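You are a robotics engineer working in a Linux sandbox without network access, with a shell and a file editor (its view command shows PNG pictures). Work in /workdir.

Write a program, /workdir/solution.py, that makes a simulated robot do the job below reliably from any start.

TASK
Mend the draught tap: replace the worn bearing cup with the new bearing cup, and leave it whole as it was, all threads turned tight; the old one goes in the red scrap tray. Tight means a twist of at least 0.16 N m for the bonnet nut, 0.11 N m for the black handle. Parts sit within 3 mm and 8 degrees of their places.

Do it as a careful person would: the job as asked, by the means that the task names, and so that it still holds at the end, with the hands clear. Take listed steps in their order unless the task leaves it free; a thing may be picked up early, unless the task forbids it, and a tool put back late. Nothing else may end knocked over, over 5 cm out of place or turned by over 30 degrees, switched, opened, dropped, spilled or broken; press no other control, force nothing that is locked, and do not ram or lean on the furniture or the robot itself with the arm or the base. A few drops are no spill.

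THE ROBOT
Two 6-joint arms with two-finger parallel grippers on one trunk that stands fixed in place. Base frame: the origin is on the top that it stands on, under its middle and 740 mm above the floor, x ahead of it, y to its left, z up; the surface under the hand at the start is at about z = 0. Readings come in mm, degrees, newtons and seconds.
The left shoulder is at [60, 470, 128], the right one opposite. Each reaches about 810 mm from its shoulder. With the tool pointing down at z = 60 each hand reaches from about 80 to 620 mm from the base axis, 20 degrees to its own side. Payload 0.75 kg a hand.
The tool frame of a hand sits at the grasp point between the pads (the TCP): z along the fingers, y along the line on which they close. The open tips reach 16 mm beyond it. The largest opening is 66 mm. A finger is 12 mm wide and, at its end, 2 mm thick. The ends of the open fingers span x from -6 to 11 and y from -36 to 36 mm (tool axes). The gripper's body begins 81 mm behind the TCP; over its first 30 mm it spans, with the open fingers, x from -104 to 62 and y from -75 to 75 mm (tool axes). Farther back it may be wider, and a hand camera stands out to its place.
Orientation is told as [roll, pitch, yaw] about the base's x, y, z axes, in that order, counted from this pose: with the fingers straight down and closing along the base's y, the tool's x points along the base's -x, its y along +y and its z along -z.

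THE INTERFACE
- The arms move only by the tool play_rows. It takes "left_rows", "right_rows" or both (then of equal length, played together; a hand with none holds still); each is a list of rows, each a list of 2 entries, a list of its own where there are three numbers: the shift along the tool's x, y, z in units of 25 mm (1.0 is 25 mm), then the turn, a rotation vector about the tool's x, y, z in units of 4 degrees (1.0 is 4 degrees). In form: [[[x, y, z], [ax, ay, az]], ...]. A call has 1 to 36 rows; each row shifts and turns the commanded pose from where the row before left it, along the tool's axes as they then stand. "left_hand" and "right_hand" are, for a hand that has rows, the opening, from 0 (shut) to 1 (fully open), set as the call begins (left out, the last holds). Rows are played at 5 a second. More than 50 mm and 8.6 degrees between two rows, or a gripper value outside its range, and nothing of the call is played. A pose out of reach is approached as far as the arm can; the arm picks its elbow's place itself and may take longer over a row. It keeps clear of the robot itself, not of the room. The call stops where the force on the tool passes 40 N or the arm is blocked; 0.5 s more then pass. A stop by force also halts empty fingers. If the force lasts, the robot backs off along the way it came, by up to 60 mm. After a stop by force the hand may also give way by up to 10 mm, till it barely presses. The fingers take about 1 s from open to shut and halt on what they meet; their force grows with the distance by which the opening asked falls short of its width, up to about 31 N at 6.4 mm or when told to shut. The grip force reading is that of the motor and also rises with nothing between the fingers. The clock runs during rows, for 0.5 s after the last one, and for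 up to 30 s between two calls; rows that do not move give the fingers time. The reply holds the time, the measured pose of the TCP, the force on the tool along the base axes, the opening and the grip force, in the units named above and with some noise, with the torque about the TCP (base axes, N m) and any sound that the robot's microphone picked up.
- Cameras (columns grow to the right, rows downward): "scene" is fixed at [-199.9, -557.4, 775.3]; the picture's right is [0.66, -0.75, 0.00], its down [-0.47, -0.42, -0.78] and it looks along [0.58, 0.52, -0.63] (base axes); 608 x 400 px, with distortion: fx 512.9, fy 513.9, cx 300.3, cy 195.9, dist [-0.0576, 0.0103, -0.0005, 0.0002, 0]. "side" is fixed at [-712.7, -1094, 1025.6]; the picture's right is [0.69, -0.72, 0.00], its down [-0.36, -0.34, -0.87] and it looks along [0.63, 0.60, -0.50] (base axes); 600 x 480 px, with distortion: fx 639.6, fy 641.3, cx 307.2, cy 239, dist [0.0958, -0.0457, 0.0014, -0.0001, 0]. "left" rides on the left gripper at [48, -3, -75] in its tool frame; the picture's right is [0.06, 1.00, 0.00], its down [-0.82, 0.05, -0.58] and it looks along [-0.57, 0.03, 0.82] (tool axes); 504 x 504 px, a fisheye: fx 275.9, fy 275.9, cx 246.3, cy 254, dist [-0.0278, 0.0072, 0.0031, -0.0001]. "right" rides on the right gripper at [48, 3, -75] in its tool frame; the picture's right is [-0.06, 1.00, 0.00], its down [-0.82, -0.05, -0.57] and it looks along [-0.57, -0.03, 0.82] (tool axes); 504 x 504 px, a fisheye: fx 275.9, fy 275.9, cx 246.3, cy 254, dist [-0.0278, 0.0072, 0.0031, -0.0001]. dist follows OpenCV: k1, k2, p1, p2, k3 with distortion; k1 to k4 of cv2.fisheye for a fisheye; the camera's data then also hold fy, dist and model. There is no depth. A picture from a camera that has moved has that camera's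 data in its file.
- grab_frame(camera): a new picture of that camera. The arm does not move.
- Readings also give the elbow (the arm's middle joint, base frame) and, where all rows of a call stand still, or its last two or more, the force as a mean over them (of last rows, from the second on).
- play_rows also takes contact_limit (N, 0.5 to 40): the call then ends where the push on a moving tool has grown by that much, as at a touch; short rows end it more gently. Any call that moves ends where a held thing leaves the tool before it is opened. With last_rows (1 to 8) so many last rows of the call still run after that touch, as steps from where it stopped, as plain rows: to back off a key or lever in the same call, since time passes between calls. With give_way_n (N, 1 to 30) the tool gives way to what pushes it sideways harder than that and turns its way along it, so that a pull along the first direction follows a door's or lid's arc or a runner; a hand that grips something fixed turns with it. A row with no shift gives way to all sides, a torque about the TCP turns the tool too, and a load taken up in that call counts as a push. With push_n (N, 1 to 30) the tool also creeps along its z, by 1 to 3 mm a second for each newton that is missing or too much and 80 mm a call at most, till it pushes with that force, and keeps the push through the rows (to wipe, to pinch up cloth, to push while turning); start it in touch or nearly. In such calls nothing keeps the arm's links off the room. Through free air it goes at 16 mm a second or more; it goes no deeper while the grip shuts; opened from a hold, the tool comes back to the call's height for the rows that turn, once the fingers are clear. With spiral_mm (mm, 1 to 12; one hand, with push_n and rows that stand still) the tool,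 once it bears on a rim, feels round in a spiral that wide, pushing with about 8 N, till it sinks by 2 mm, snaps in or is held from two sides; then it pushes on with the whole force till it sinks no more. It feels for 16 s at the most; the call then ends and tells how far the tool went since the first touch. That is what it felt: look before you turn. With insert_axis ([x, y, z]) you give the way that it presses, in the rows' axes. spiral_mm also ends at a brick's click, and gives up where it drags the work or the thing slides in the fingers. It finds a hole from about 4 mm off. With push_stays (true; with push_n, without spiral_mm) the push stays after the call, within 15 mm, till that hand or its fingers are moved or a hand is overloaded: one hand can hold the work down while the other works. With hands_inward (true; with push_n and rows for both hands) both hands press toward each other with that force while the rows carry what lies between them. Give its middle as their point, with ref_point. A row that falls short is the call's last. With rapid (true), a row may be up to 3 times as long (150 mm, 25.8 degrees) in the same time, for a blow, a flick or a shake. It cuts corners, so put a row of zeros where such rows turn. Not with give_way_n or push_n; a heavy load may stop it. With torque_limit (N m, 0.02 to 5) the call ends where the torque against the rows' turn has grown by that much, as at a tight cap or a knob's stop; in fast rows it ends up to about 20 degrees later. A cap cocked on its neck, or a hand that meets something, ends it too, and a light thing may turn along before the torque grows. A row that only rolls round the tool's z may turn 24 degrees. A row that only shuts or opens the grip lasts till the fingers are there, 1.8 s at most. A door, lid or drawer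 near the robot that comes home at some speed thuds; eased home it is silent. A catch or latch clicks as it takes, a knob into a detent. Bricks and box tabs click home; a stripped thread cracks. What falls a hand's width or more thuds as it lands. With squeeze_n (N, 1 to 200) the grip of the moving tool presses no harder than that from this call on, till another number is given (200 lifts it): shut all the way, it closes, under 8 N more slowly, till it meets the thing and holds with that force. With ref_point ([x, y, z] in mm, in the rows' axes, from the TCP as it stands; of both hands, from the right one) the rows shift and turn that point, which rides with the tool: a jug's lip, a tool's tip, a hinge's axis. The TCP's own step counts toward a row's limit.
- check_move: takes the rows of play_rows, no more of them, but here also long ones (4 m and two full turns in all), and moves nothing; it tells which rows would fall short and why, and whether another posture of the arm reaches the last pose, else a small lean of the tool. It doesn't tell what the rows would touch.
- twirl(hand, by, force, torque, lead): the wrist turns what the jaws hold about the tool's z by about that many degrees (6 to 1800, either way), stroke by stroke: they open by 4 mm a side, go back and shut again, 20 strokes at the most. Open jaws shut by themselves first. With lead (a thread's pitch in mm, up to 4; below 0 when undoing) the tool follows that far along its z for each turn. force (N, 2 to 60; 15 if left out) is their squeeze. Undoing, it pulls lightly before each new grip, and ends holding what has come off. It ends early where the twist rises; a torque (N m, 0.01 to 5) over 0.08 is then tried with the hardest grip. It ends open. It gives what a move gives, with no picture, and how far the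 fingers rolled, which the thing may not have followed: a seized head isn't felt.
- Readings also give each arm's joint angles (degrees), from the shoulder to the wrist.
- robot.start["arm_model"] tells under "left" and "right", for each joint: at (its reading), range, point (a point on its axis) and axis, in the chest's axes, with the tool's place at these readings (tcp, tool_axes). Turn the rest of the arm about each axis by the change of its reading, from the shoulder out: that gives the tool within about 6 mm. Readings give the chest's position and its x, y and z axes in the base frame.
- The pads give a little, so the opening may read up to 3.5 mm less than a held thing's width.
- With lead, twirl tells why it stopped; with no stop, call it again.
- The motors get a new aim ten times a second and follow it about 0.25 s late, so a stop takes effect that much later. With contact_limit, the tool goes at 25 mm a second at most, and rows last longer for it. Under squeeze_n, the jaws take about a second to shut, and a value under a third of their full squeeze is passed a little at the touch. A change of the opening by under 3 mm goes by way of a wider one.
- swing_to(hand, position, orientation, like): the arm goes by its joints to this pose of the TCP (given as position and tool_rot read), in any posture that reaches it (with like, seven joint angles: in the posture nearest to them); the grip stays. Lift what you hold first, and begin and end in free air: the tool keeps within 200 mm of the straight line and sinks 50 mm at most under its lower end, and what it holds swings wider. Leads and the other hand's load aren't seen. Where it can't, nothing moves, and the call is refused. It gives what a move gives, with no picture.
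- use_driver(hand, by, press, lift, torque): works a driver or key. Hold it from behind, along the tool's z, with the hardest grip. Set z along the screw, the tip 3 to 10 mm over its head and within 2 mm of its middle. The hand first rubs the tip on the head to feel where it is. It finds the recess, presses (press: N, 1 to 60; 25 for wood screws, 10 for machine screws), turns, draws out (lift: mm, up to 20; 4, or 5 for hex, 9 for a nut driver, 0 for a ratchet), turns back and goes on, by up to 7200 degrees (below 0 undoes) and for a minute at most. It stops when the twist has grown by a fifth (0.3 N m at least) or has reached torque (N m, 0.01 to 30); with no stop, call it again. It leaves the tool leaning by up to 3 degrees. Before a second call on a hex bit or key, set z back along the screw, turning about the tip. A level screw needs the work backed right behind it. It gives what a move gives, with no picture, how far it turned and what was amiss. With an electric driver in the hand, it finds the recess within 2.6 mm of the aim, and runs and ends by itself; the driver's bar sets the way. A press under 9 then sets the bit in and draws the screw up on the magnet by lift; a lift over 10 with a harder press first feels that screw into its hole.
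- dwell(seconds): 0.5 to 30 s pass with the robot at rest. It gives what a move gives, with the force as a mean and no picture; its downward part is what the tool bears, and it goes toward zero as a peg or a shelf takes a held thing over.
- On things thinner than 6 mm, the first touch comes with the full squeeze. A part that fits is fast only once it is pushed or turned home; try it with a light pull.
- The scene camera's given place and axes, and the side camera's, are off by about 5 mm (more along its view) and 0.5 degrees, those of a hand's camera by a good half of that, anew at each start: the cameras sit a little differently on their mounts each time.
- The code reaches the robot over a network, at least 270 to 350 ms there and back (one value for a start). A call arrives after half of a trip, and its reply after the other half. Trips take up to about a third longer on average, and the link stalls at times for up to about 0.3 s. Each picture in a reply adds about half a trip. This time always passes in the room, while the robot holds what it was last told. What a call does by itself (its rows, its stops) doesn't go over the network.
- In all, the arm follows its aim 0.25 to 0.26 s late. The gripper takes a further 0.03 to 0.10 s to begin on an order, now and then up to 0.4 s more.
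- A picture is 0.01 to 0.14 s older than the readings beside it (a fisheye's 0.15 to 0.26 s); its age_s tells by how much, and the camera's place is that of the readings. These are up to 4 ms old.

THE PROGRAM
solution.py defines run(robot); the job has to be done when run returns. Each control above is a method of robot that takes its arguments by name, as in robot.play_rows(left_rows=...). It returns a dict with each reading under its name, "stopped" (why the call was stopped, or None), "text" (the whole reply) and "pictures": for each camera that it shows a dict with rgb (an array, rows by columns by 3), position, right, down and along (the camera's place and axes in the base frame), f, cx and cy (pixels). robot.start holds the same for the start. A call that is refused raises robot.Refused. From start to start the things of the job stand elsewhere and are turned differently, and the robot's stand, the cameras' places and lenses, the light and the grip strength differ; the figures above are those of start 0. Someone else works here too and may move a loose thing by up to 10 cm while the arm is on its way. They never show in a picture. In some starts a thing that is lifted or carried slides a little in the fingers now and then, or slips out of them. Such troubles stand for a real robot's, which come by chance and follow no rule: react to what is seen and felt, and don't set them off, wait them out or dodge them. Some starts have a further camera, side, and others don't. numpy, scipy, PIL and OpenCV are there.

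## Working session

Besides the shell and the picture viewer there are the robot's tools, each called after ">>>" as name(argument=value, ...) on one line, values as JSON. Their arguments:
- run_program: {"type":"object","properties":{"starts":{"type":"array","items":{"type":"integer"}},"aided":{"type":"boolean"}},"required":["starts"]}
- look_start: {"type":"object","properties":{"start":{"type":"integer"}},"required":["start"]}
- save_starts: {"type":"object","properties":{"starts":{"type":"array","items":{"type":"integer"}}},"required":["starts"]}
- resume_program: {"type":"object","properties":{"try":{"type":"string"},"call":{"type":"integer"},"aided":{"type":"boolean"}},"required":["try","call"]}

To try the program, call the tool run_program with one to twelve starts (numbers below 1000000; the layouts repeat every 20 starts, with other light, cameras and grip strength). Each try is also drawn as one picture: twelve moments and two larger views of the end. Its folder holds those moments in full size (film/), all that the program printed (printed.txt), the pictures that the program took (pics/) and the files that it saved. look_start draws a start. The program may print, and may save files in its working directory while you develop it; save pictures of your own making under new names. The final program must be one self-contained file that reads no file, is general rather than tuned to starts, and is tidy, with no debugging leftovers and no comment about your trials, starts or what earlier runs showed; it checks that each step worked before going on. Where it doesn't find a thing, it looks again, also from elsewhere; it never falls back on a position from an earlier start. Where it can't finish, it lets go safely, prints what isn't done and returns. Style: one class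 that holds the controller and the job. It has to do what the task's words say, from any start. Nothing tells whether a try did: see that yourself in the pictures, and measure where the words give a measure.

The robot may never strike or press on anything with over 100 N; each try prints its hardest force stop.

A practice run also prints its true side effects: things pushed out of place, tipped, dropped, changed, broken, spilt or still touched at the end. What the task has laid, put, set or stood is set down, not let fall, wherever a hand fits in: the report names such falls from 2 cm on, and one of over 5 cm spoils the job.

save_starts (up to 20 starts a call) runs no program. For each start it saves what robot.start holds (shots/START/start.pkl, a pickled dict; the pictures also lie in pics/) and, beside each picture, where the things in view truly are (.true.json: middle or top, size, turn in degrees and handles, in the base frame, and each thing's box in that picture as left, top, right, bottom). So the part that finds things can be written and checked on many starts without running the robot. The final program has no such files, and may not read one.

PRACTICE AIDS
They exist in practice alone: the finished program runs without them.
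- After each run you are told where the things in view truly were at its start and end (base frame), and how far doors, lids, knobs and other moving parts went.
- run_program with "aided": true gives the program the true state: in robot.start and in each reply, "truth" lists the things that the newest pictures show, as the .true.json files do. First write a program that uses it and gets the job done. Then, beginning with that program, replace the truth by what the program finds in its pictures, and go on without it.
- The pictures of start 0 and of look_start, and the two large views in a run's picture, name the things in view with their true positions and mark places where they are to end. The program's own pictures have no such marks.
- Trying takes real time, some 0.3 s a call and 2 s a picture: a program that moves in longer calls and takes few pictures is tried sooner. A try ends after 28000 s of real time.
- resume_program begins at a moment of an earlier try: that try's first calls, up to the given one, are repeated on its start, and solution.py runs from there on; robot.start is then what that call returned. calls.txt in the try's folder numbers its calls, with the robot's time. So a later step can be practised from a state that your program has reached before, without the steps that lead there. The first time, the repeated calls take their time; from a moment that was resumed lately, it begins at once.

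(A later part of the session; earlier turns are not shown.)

View /workdir/dev/scenes.png

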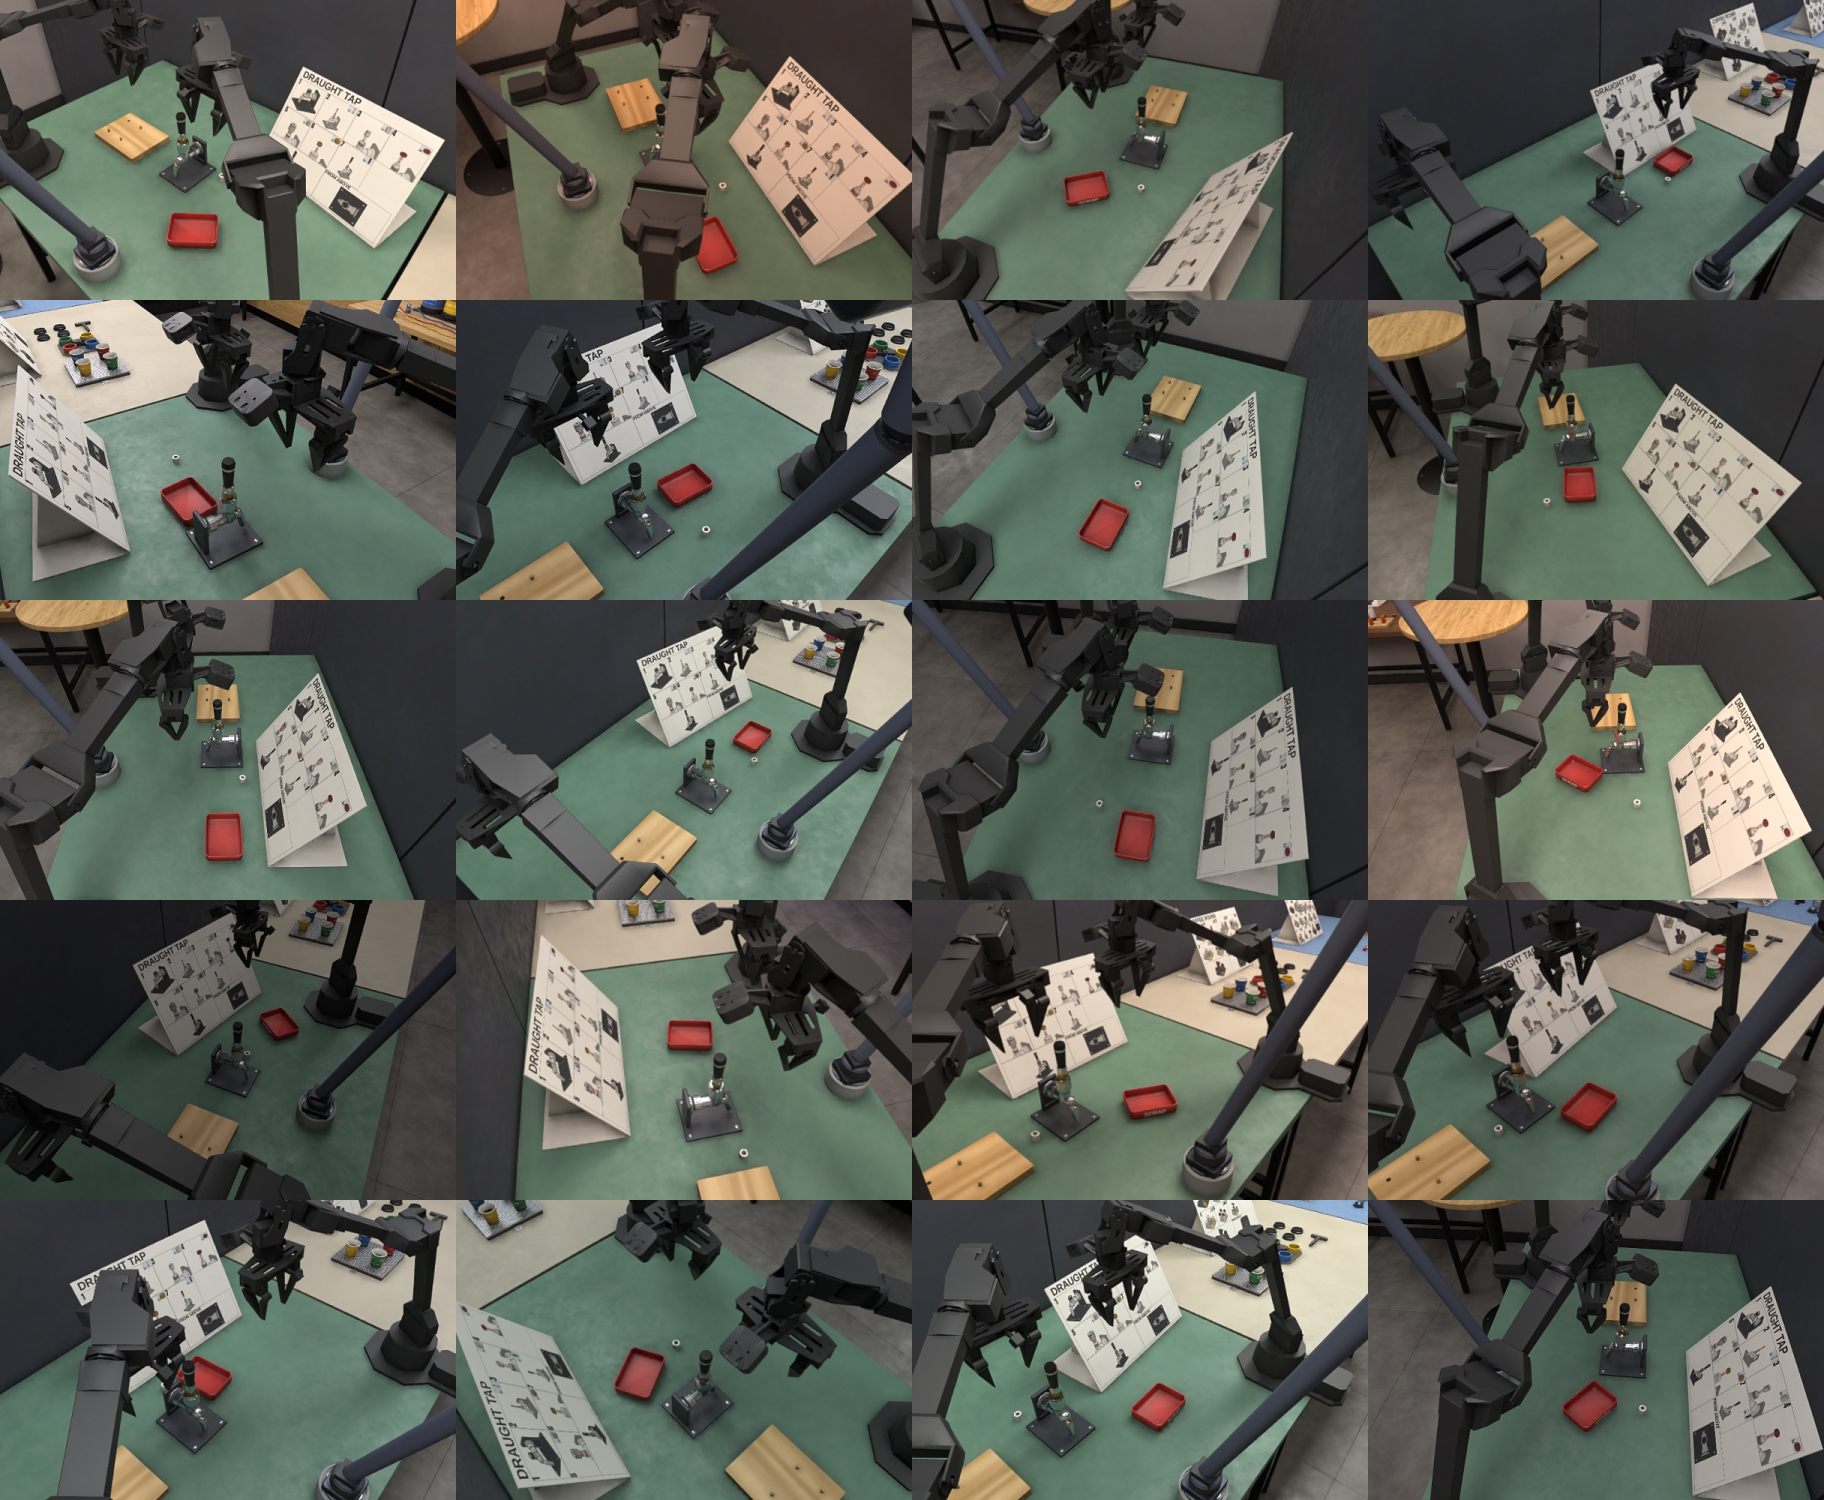

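```bash
cd /workdir; cat > dev/base.py <<'E'
import numpy as np, cv2, pickle, time
from scipy.spatial.transform import Rotation as Rot
R0=np.diag([-1.,1.,-1.])
def rpy2R(rpy): return Rot.from_euler('xyz',rpy,degrees=True).as_matrix()@R0
def R2rpy(R): return Rot.from_matrix(R@R0).as_euler('xyz',degrees=True)
class Base:
    def __init__(s,robot):
        s.r=robot; s.last=robot.start; s.n=0
        s.cmd={h:[np.array(robot.start[h+'_position'],float),rpy2R(robot.start[h+'_tool_rot'])] for h in('left','right')}
    def pose(s,h): return np.array(s.last[h+'_position'],float),rpy2R(s.last[h+'_tool_rot'])
    def rows(s,h,p,R,step=30,ang=7,p0=None,R0_=None):
        p0,Ra=s.cmd[h]
        rv=Rot.from_matrix(Ra.T@R).as_rotvec()
        n=int(max(1,np.ceil(np.linalg.norm(p-p0)/step),np.ceil(np.degrees(np.linalg.norm(rv))/ang)))
        out=[]
        for i in range(n):
            Ri=Ra@Rot.from_rotvec(rv*i/n).as_matrix()
            out.append([(Ri.T@(p-p0)/n/25).tolist(),(np.degrees(rv)/n/4).tolist()])
        return out
    def go(s,h,p,rpy,step=30,ang=7,hold=0,**kw):
        p=np.array(p,float);R=rpy2R(rpy) if np.shape(rpy)==(3,) else rpy
        rows=s.rows(h,p,R,step,ang)+[[[0,0,0],[0,0,0]]]*hold
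        for i in range(0,len(rows),36):
            s.last=s.r.play_rows(**{h+'_rows':rows[i:i+36]},**kw)
        s.cmd[h]=[p,R]
        s.show(h,f'go {np.round(p,1)} {np.round(R2rpy(R),1)}')
        return s.last
    def show(s,h,tag=''):
        l=s.last
        print(tag,'->t',l['t'],l[h+'_position'],l[h+'_tool_rot'],'F',l[h+'_force'],'T',l[h+'_torque'],'open',l[h+'_opening'],l[h+'_finger_force'],'J',l[h+'_joint angles'],'stop',l['stopped'],list(l.get('pictures',{})))
    def snap(s,cam,name):
        r=s.r.grab_frame(camera=cam)
        p=r['pictures'][cam]
        pickle.dump(dict(r),open(f'{name}.pkl','wb'))
        cv2.imwrite(name+'.png',p['rgb'][:,:,::-1])
        return r
E
cat > dev/t1.py <<'E'
def run(robot):
    b=Base(robot)
    print(robot.start.get('truth'))
    b.go('left',[300,330,250],[0,0,0],hold=2)
    print(b.last['text'])
    r=b.snap('left','peg0'); print(r['text']); print(r.keys())
    b.go('left',[330,320,100],[0,0,0],hold=2)
    b.snap('left','peg1')
    b.go('left',[300,330,250],[0,0,0],hold=2)
    for i,(y,z) in enumerate([(-170,200),(-270,200),(-370,200)]):
        b.go('right',[440,y,z],[0,-25,-10],hold=2)
        b.snap('right',f'leaf{i}')
    for i,(y,z) in enumerate([(-370,120),(-270,120),(-170,120)]):
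        b.go('right',[420,y,z],[0,-25,-10],hold=2)
        b.snap('right',f'leaf{i+3}')
    b.go('right',[300,-170,250],[0,0,0],hold=2)
    b.go('right',[280,70,250],[0,0,0],hold=2)
    b.snap('right','tap0')
    b.go('right',[345,70,240],[0,0,0],hold=2)
    b.snap('right','tap1')
    b.go('right',[345,-30,240],[0,0,90],hold=2)
    b.go('right',[345,-10,140],[0,-20,90],hold=2)
    b.snap('right','tap2')
    b.go('right',[345,20,110],[0,-30,90],hold=2)
    b.snap('right','tap3')
    b.snap('scene','scene')
E
cat dev/base.py dev/t1.py > solution.py
```

```text
(no output)
```

>>> run_program(starts=[0], aided=true)

```text
start 0: the program ran to its end; ended at 39 s after 28 calls; force stops 0; side effects: none; picture: runs/002_start0/film.png
truly, at the start (base frame, mm): new bearing cup middle [401.0, -24.0, 9.0], turned 54.0 degrees; brass collar middle [345.0, 70.0, 130.0], turned -90.0 degrees; bonnet nut middle [345.0, 70.0, 109.0], turned -90.0 degrees; black handle middle [345.0, 70.0, 174.0], turned -90.0 degrees; tap scrap top [208.0, -101.0, 4.0], turned 129.0 degrees; red scrap tray middle [208.0, -101.0, 14.0], turned 129.0 degrees; peg board middle [345.0, 320.0, 16.0], turned -90.0 degrees; leaflet middle [595.0, -271.0, 133.0], turned -100.0 degrees
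truly, at the end (base frame, mm): new bearing cup middle [401.0, -24.0, 9.0], turned 54.0 degrees; brass collar middle [345.0, 70.0, 130.0], turned -90.0 degrees; bonnet nut middle [345.0, 70.0, 109.0], turned -90.0 degrees; black handle middle [345.0, 70.0, 174.0], turned -90.0 degrees; tap scrap top [208.0, -101.0, 4.0], turned 129.0 degrees; red scrap tray middle [208.0, -101.0, 14.0], turned 129.0 degrees; peg board middle [345.0, 320.0, 16.0], turned -90.0 degrees; leaflet middle [595.0, -271.0, 133.0], turned -100.0 degrees
T [-0.01, -0.01, -0.04] open 65.9 0.1 J [29.6, -14.9, 0.0, 103.0, 0.5, 92.8, 29.6] stop None []
go [ 440. -170.  200.] [  0. -25. -10.] ->t 10.6 [438.7, -166.8, 195.4] [-0.2, -24.1, -9.6] F [2.8, 4.4, 1.1] T [-0.04, 0.11, 0.03] open 66.0 0.1 J [46.7, 15.3, 0.0, 79.3, -20.9, 72.8, 60.3] stop None []
go [ 440. -270.  200.] [  0. -25. -10.] ->t 13.1 [439.5, -268.0, 195.5] [0.2, -24.1, -10.3] F [4.1, 3.7, 1.2] T [-0.06, 0.04, -0.09] open 66.0 0.0 J [35.8, 2.5, 0.0, 96.5, -18.7, 64.8, 51.6] stop None []
go [ 440. -370.  200.] [  0. -25. -10.] ->t 15.6 [439.0, -367.5, 196.0] [0.7, -24.0, -10.5] F [3.9, 1.6, 1.4] T [-0.04, 0.03, -0.08] open 66.0 0.0 J [21.1, -6.6, 0.0, 107.0, -13.6, 59.1, 36.3] stop None []
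go [ 420. -370.  120.] [  0. -25. -10.] ->t 17.9 [419.0, -370.8, 121.8] [1.1, -24.8, -10.8] F [0.9, 0.2, 1.6] T [0.0, 0.08, 0.02] open 66.0 0.1 J [21.9, -6.2, 0.0, 121.7, -17.5, 44.1, 42.9] stop None []
go [ 420. -270.  120.] [  0. -25. -10.] ->t 20.4 [416.3, -273.4, 117.2] [0.3, -24.2, -10.4] F [-3.5, -2.6, -1.3] T [0.07, 0.0, 0.07] open 66.0 0.0 J [37.3, 2.8, 0.0, 111.9, -22.7, 50.6, 59.8] stop None []
go [ 420. -170.  120.] [  0. -25. -10.] ->t 22.9 [417.5, -173.4, 118.7] [0.1, -24.3, -10.2] F [-3.6, -5.3, -0.3] T [0.08, 0.05, 0.06] open 66.0 0.1 J [48.3, 14.8, 0.0, 95.1, -24.0, 59.1, 68.9] stop None []
go [ 300. -170.  250.] [0. 0. 0.] ->t 25.9 [300.3, -172.4, 242.6] [-0.8, 0.7, -0.7] F [0.4, -1.6, -3.4] T [0.0, -0.05, -0.09] open 66.0 0.0 J [51.0, 5.3, 0.0, 80.7, 0.1, 95.1, 51.7] stop None []
go [280.  70. 250.] [0. 0. 0.] ->t 28.2 [287.4, -10.6, 250.0] [-0.1, 0.0, 0.1] F [-1.5, -3.2, -2.3] T [0.05, 0.03, 0.07] open 66.0 0.1 J [63.7, 44.8, 0.0, 15.1, 0.0, 120.3, 63.5] stop None []
go [345.  70. 240.] [0. 0. 0.] ->t 29.7 [287.8, -9.9, 248.8] [-0.1, 0.0, 0.1] F [-1.3, -1.8, -0.3] T [-0.02, 0.04, -0.04] open 66.0 0.1 J [63.7, 45.6, 0.0, 13.8, 0.0, 120.8, 63.5] stop None []
go [345. -30. 240.] [ 0.  0. 90.] ->t 34.0 [290.7, -108.1, 243.5] [0.4, 0.6, 90.0] F [3.4, 7.4, 4.2] T [-0.08, 0.04, -0.09] open 66.0 0.1 J [57.5, 14.9, 0.0, 67.3, 0.0, 98.6, -32.6] stop None []
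go [345. -10. 140.] [  0. -20.  90.] ->t 36.0 [290.1, -89.9, 144.3] [0.4, -19.5, 89.8] F [2.8, 5.9, 1.2] T [-0.09, 0.01, -0.04] open 66.0 0.1 J [53.6, 8.2, 0.0, 98.0, 13.7, 58.9, -41.9] stop None []
go [345.  20. 110.] [ -0. -30.  90.] ->t 38.2 [289.8, -59.4, 124.2] [-0.5, -30.4, 90.5] F [-0.5, 1.4, 2.7] T [-0.09, 0.05, -0.06] open 66.0 0.1 J [53.5, 9.6, 0.0, 103.4, 25.2, 44.4, -51.5] stop None []
```

```bash
cd /workdir; ls -R runs/002_start0 | head -80; head -c 5000 runs/002_start0/printed.txt; cat runs/002_start0/calls.txt | cut -c1-200 | head -40
```

```text
runs/002_start0:
calls.txt
film
film.png
leaf0.pkl
leaf0.png
leaf1.pkl
leaf1.png
leaf2.pkl
leaf2.png
leaf3.pkl
leaf3.png
leaf4.pkl
leaf4.png
leaf5.pkl
leaf5.png
peg0.pkl
peg0.png
peg1.pkl
peg1.png
pics
printed.txt
scene.pkl
scene.png
solution.py
tap0.pkl
tap0.png
tap1.pkl
tap1.png
tap2.pkl
tap2.png
tap3.pkl
tap3.png

runs/002_start0/film:
00_0s.png
01_5s.png
02_5s.png
03_11s.png
04_16s.png
05_23s.png
06_23s.png
07_28s.png
08_34s.png
09_39s.png
10_39s.png
11_39s.png

runs/002_start0/pics:
000_left.json
000_left.png
000_right.json
000_right.png
000_scene.json
000_scene.png
000_side.json
000_side.png
002_left.json
002_left.png
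005_left.json
005_left.png
009_right.json
009_right.png
011_right.json
011_right.png
013_right.json
013_right.png
016_right.json
016_right.png
018_right.json
018_right.png
021_right.json
021_right.png
025_right.json
025_right.png
027_right.json
027_right.png
031_right.json
031_right.png
033_right.json
[{'name': 'new bearing cup', 'centre': [401.0, -24.0, 9.0], 'size': [18.0, 18.0, 17.0], 'yaw': 54.0, 'tilt': 0, 'foot_top_z': [0.0, 17.0]}, {'name': 'brass collar', 'centre': [345.0, 70.0, 130.0], 'size': [20.0, 20.0, 12.0], 'yaw': -90.0, 'tilt': 0, 'foot_top_z': [124.0, 136.0]}, {'name': 'bonnet nut', 'centre': [345.0, 70.0, 109.0], 'size': [34.0, 34.0, 31.0], 'yaw': -90.0, 'tilt': 0, 'foot_top_z': [93.0, 124.0]}, {'name': 'black handle', 'centre': [345.0, 70.0, 174.0], 'size': [26.0, 26.0, 75.0], 'yaw': -90.0, 'tilt': 0, 'foot_top_z': [137.0, 212.0]}, {'name': 'tap scrap', 'top': [208.0, -101.0, 4.0], 'size': [114.0, 84.0], 'yaw': 129.0}, {'name': 'red scrap tray', 'centre': [208.0, -101.0, 14.0], 'size': [120.0, 90.0, 28.0], 'yaw': 129.0, 'tilt': 0, 'foot_top_z': [0.0, 28.0]}, {'name': 'peg board', 'centre': [345.0, 320.0, 16.0], 'size': [200.0, 150.0, 31.0], 'yaw': -90.0, 'tilt': 0, 'foot_top_z': [0.0, 31.0]}, {'name': 'leaflet', 'centre': [595.0, -271.0, 133.0], 'size': [420.0, 193.0, 265.0], 'yaw': -100.0, 'tilt': 0, 'foot_top_z': [0.0, 265.0]}]
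go [300. 330. 250.] [0. 0. 0.] ->t 2.2 [300.2, 327.6, 250.4] [-0.3, 0.2, 0.0] F [3.9, -3.3, 1.9] T [0.06, 0.06, 0.06] open 65.9 0.1 J [30.4, -15.0, 0.0, 101.7, 0.4, 93.3, 30.3] stop None []
t: 2.2
left_position: [300.2, 327.6, 250.4]
left_tool_rot: [-0.3, 0.2, 0.0]
left_force: [3.9, -3.3, 1.9]
left_mean force: [2.72, -2.54, 2.15]
left_torque: [0.06, 0.06, 0.06]
left_opening: 65.9
left_finger_force: 0.1
left_joint angles: [30.4, -15.0, 0.0, 101.7, 0.4, 93.3, 30.3]
left_elbow: [45.9, 480.3, 433.5]
right_position: [275.9, -82.7, 296.7]
right_tool_rot: [-1.2, 0.8, 0.5]
right_force: [-2.9, -4.5, -3.8]
right_mean force: [0.81, 1.98, 1.23]
right_torque: [0.03, -0.1, -0.02]
right_opening: 66.0
right_finger_force: 0.2
right_joint angles: [60.8, 22.9, 0.0, 44.6, 0.1, 114.0, 60.3]
right_elbow: [145.2, -321.1, 382.0]
left joints allow a turn about the tool's z of: [200.0, -140.0]
chest position: [0.1, -0.1, 128.0]
chest axes: [[1.0, 0.0, 0.0], [0.0, 1.0, 0.0], [0.0, 0.0, 1.0]]
taken
dict_keys(['stopped', 'text', 'taken', 'truth', 'pictures'])
go [330. 320. 100.] [0. 0. 0.] ->t 5.1 [330.7, 316.8, 102.9] [-0.7, -0.5, -0.1] F [0.7, -0.3, 3.4] T [0.09, 0.01, 0.03] open 65.9 0.1 J [29.2, -4.2, 0.0, 119.6, 0.5, 63.8, 28.9] stop None []
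go [300. 330. 250.] [0. 0. 0.] ->t 8.0 [300.5, 331.7, 243.7] [0.0, 0.9, 0.1] F [0.0, 0.5, -1.7] T [-0.01, -0.01, -0.04] open 65.9 0.1 J [29.6, -14.9, 0.0, 103.0, 0.5, 92.8, 29.6] stop None []
go [ 440. -170.  200.] [  0. -25. -10.] ->t 10.6 [438.7, -166.8, 195.4] [-0.2, -24.1, -9.6] F [2.8, 4.4, 1.1] T [-0.04, 0.11, 0.03] open 66.0 0.1 J [46.7, 15.3, 0.0, 79.3, -20.9, 72.8, 60.3] stop None []
go [ 440. -270.  200.] [  0. -25. -10.] ->t 13.1 [439.5, -268.0, 195.5] [0.2, -24.1, -10.3] F [4.1, 3.7, 1.2] T [-0.06, 0.04, -0.09] open 66.0 0.0 J [35.8, 2.5, 0.0, 96.5, -18.7, 64.8, 51.6] stop None []
go [ 440. -370.  200.] [  0. -25. -10.] ->t 15.6 [439.0, -367.5, 196.0] [0.7, -24.0, -10.5] F [3.9, 1.6, 1.4] T [-0.04, 0.03, -0.08] open 66.0 0.0 J [21.1, -6.6, 0.0, 107.0, -13.6, 59.1, 36.3] stop None []
go [ 420. -370.  120.] [  0. -25. -10.] ->t 17.9 [419.0, -370.8, 121.8] [1.1, -24.8, -10.8] F [0.9, 0.2, 1.6] T [0.0, 0.08, 0.02] open 66.0 0.1 J [21.9, -6.2, 0.0, 121.7, -17.5, 44.1, 42.9] stop None []
go [ 420. -270.  120.] [  0. -25. -10.] ->t 20.4 [416.3, -273.4, 117.2] [0.3, -24.2, -10.4] F [-3.5, -2.6, -1.3] T [0.07, 0.0, 0.07] open 66.0 0.0 J [37.3, 2.8, 0.0, 111.9, -22.7, 50.6, 59.8] stop None []
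go [ 420. -170.  120.] [  0. -25. -10.] ->t 22.9 [417.5, -173.4, 118.7] [0.1, -24.3, -10.2] F [-3.6, -5.3, -0.3] T [0.08, 0.05, 0.06] open 66.0 0.1 J [48.3, 14.8, 0.0, 95.1, -24.0, 59.1, 68.9] stop None []
go [ 300. -170.  250.] [0. 0. 0.] ->t 25.9 [300.3, -172.4, 242.6] [-0.8, 0.7, -0.7] F [0.4, -1.6, -3.4] T [0.0, -0.05, -0.09] open 66.0 0.0 J [51.0, 5.3, 0.0, 80.7, 0.1, 95.1, 51.7] stop None []
go [280.  70. 250.] [0. 0. 0.] ->t 28.2 [287.4, -10.6, 250.0] [-0.1, 0.0, 0.1] F [-1.5, -3.2, -2.3] T [0.05, 0.03, 0.07] open 66.0 0.1 J [63.7, 44.8, 0.0, 15.1, 0.0, 120.3, 63.5] stop None []
go [345.  70. 240.] [0. 0. 0.] ->t 29.7 [287.8, -9.9, 248.8] [-0.1, 0.0, 0.1] F [-1.3, -1.8, -0.3] T [-0.02, 0.04, -0.04] open 66.0 0.1 J [63.7, 45.6, 0.0, 13.8, 0.0, 120.8, 63.5] stop None []
go [345. -30. 240.] [ 0.  0. 90.] ->t 34.0 [290.7, -108.1, 243.5] [0.4, 0.6, 90.0] F [3.4, 7.4, 4.2] T [-0.08, 0.04, -0.09] open 66.0 0.1 J [57.5, 14.9, 0.0, 67.3, 0.0, 98.6, -32.6] stop None []
go [345. -10. 140.] [  0. -20.  90.] ->t 36.0 [290.1, -89.9, 144.3] [0.4, -19.5, 89.8] F [2.8, 5.9, 1.2] T [-0.09, 0.01, -0.04] open 66.0 0.1 J [53.6, 8.2, 0.0, 98.0, 13.7, 58.9, -41.9] stop None []
go [345.  20. 110.] [ -0. -30.  90.] ->t 38.2 [289.8, -59.4, 124.2] [-0.5, -30.4, 90.5] F [-0.5, 1.4, 2.7] T [-0.09, 0.05, -0.06] open 66.0 0.1 J [53.5, 9.6, 0.0, 103.4, 25.2, 44.4, -51.5] stop None []
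1 2.2 s play_rows
2 2.5 s grab_frame
3 5.1 s play_rows
4 5.4 s grab_frame
5 8.0 s play_rows
6 10.6 s play_rows
7 10.9 s grab_frame
8 13.1 s play_rows
9 13.4 s grab_frame
10 15.6 s play_rows
11 15.9 s grab_frame
12 17.9 s play_rows
13 18.2 s grab_frame
14 20.4 s play_rows
15 20.7 s grab_frame
16 22.9 s play_rows
17 23.2 s grab_frame
18 25.9 s play_rows
19 28.2 s play_rows
20 28.5 s grab_frame
21 29.7 s play_rows
22 30.0 s grab_frame
23 34.0 s play_rows
24 36.0 s play_rows
25 36.4 s grab_frame
26 38.2 s play_rows
27 38.5 s grab_frame
28 39.0 s grab_frame
```

View /workdir/runs/002_start0/film.png

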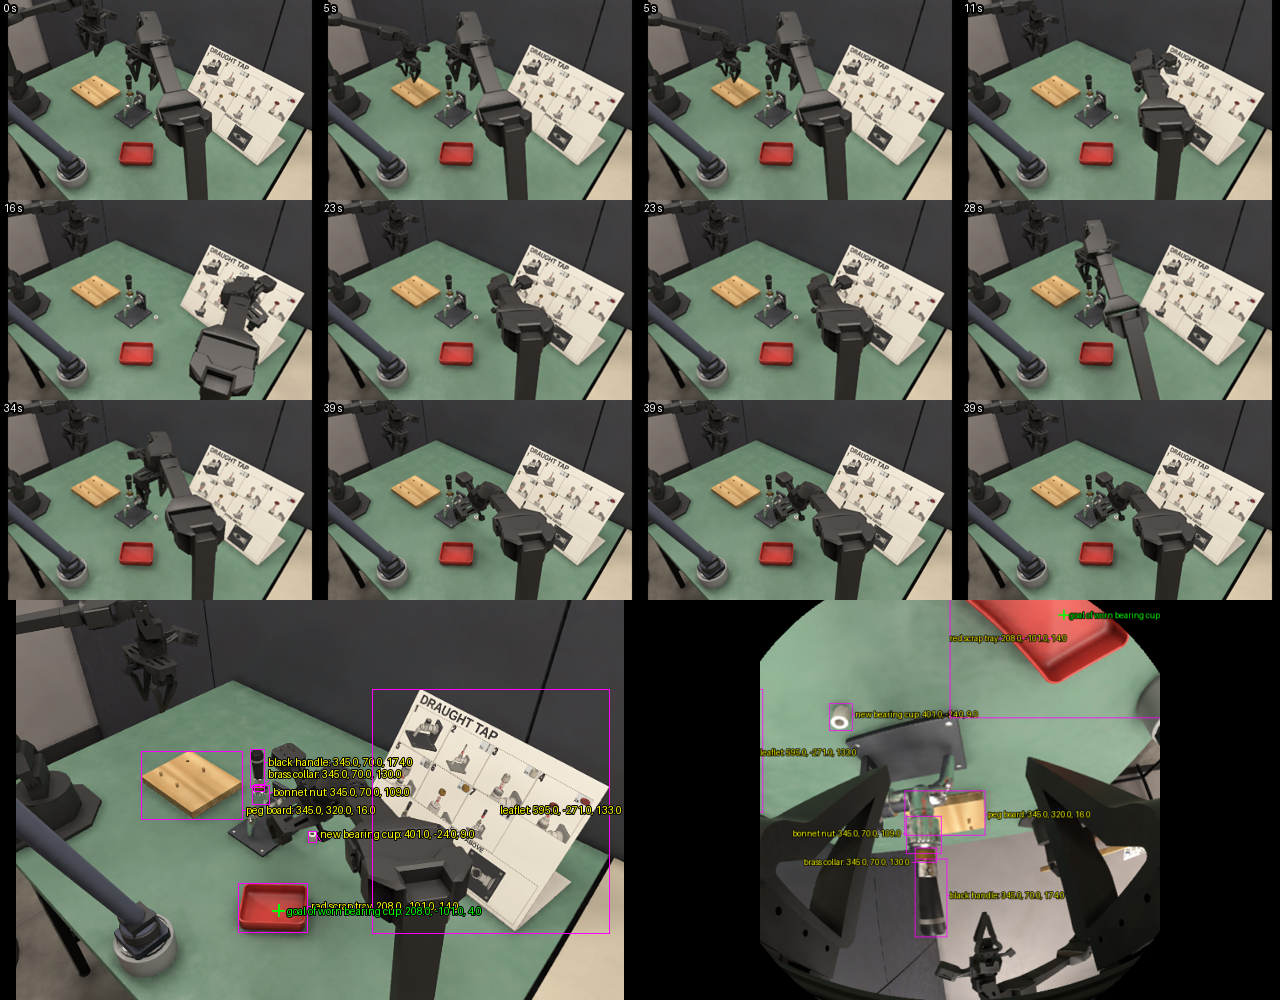

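```bash
cd /workdir; cat > dev/mos.py <<'E'
import sys,cv2,numpy as np
# mos.py out cols scale rot files...
out,cols,sc,rot=sys.argv[1],int(sys.argv[2]),float(sys.argv[3]),int(sys.argv[4])
ims=[]
for f in sys.argv[5:]:
    crop=None
    if '@' in f: f,c=f.split('@'); crop=list(map(int,c.split(',')))
    im=cv2.imread(f)
    if crop: im=im[crop[1]:crop[3],crop[0]:crop[2]]
    if rot: im=im[::-1,::-1]
    im=cv2.resize(im,None,fx=sc,fy=sc,interpolation=cv2.INTER_CUBIC if sc>1 else cv2.INTER_AREA)
    im=np.ascontiguousarray(im)
    cv2.putText(im,f.split('/')[-1][:-4],(3,14),0,0.5,(0,255,255),1)
    ims.append(im)
H=max(i.shape[0] for i in ims);W=max(i.shape[1] for i in ims)
rows=(len(ims)+cols-1)//cols
M=np.zeros((rows*H,cols*W,3),np.uint8)
for k,i in enumerate(ims): M[k//cols*H:k//cols*H+i.shape[0],k%cols*W:k%cols*W+i.shape[1]]=i
cv2.imwrite(out,M)
E
R=runs/002_start0; python3 dev/mos.py dev/a.png 3 1.3 1 $R/leaf{0,1,2,5,4,3}.png
```

```text
(no output)
```

View /workdir/dev/a.png

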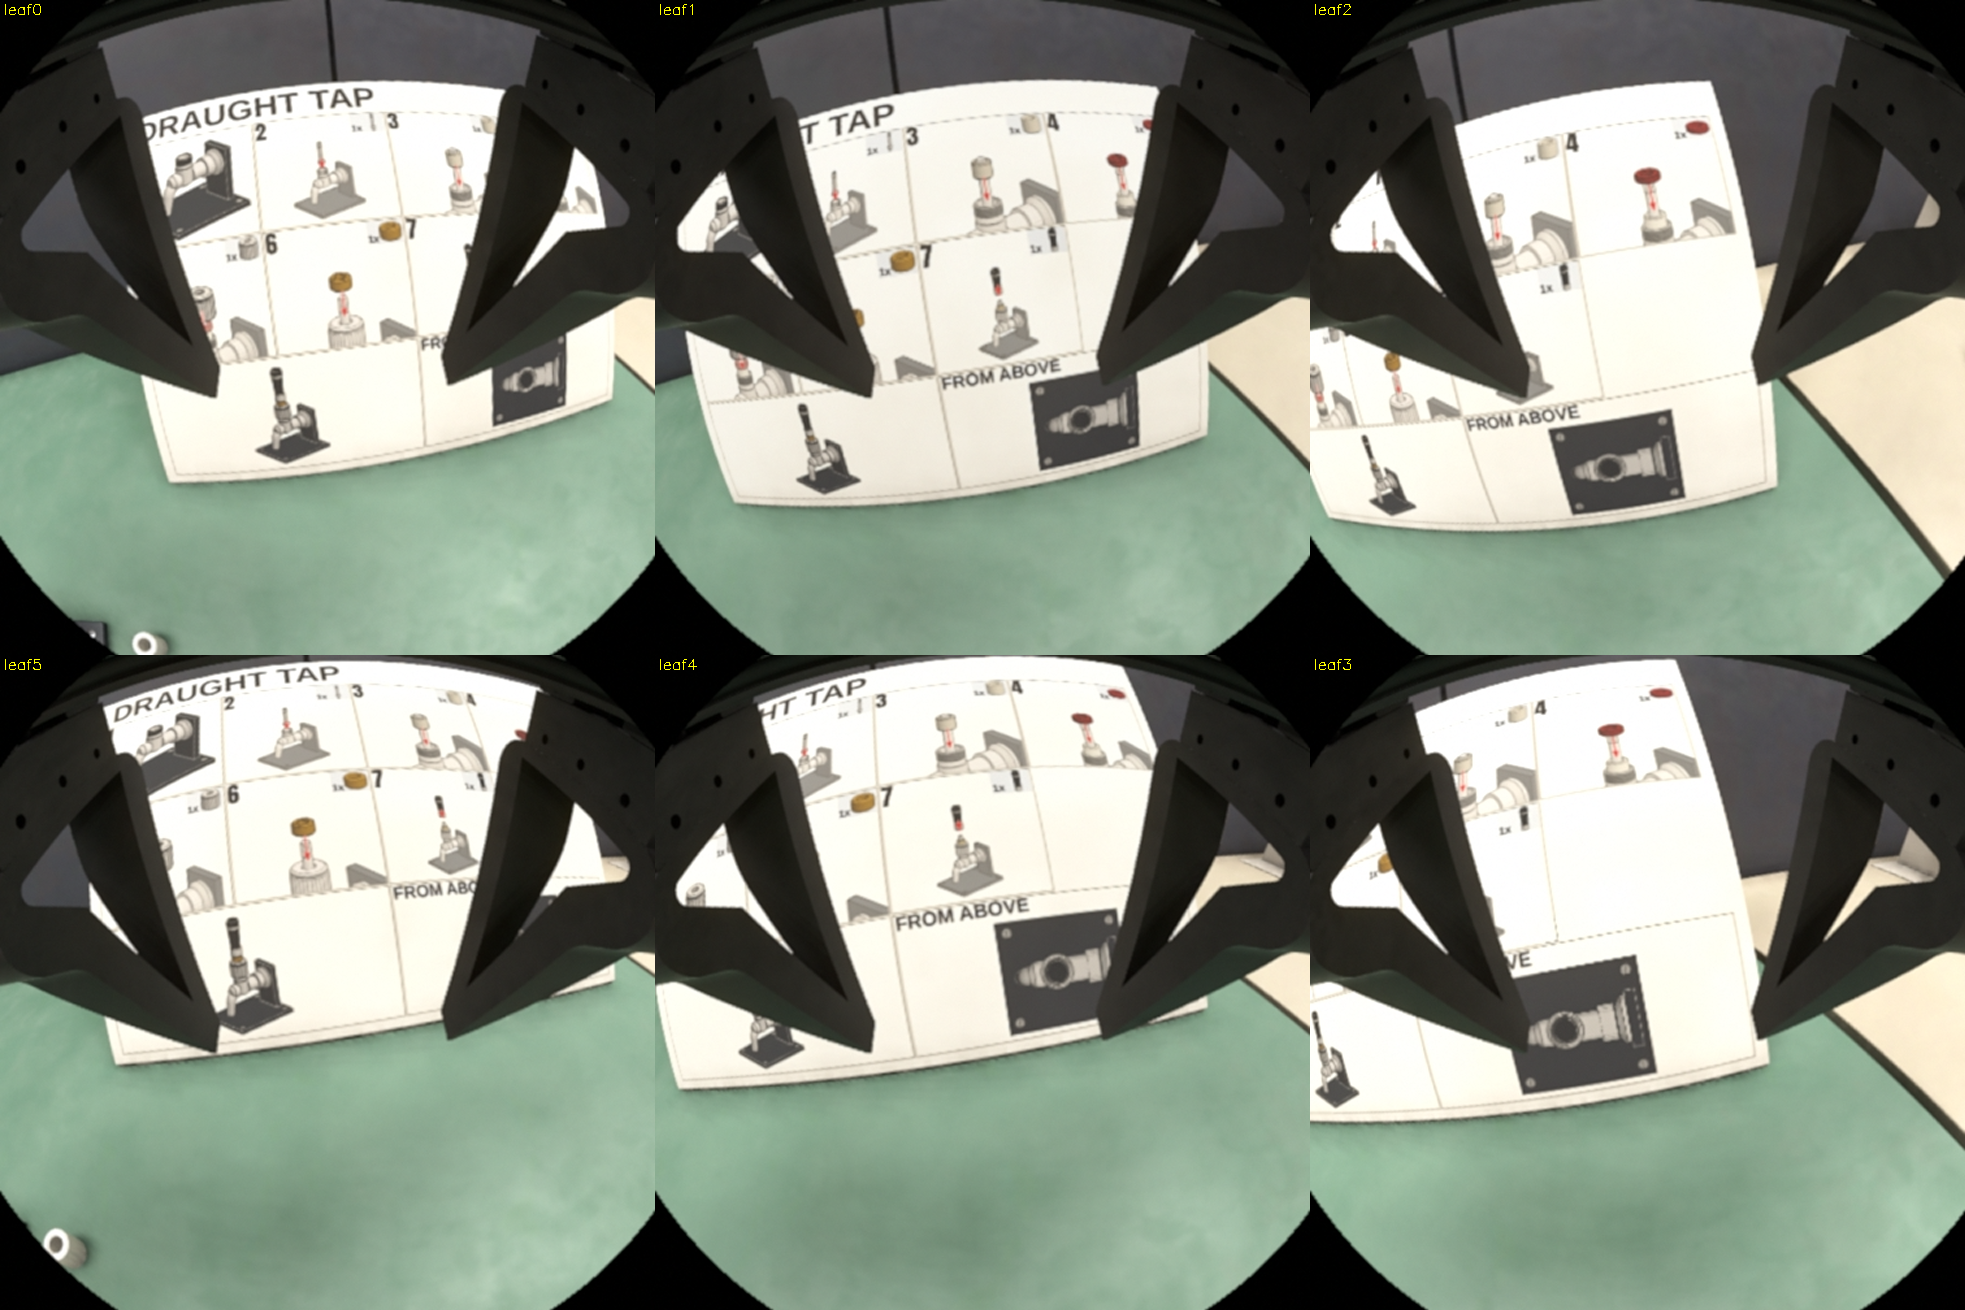

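```bash
cd /workdir; R=runs/002_start0; python3 dev/mos.py dev/a.png 3 1.3 1 $R/peg{0,1}.png $R/tap{0,1,2,3}.png; python3 dev/mos.py dev/b.png 3 4 1 $R/leaf1.png@180,300,330,420 $R/leaf1.png@80,300,230,420 $R/leaf2.png@180,300,330,420  $R/leaf0.png@170,220,320,340 $R/leaf0.png@270,220,420,340 $R/leaf0.png@260,300,410,420 $R/leaf0.png@160,310,310,430 $R/leaf1.png@170,210,320,330 $R/leaf5.png@230,190,380,310
```

```text
(no output)
```

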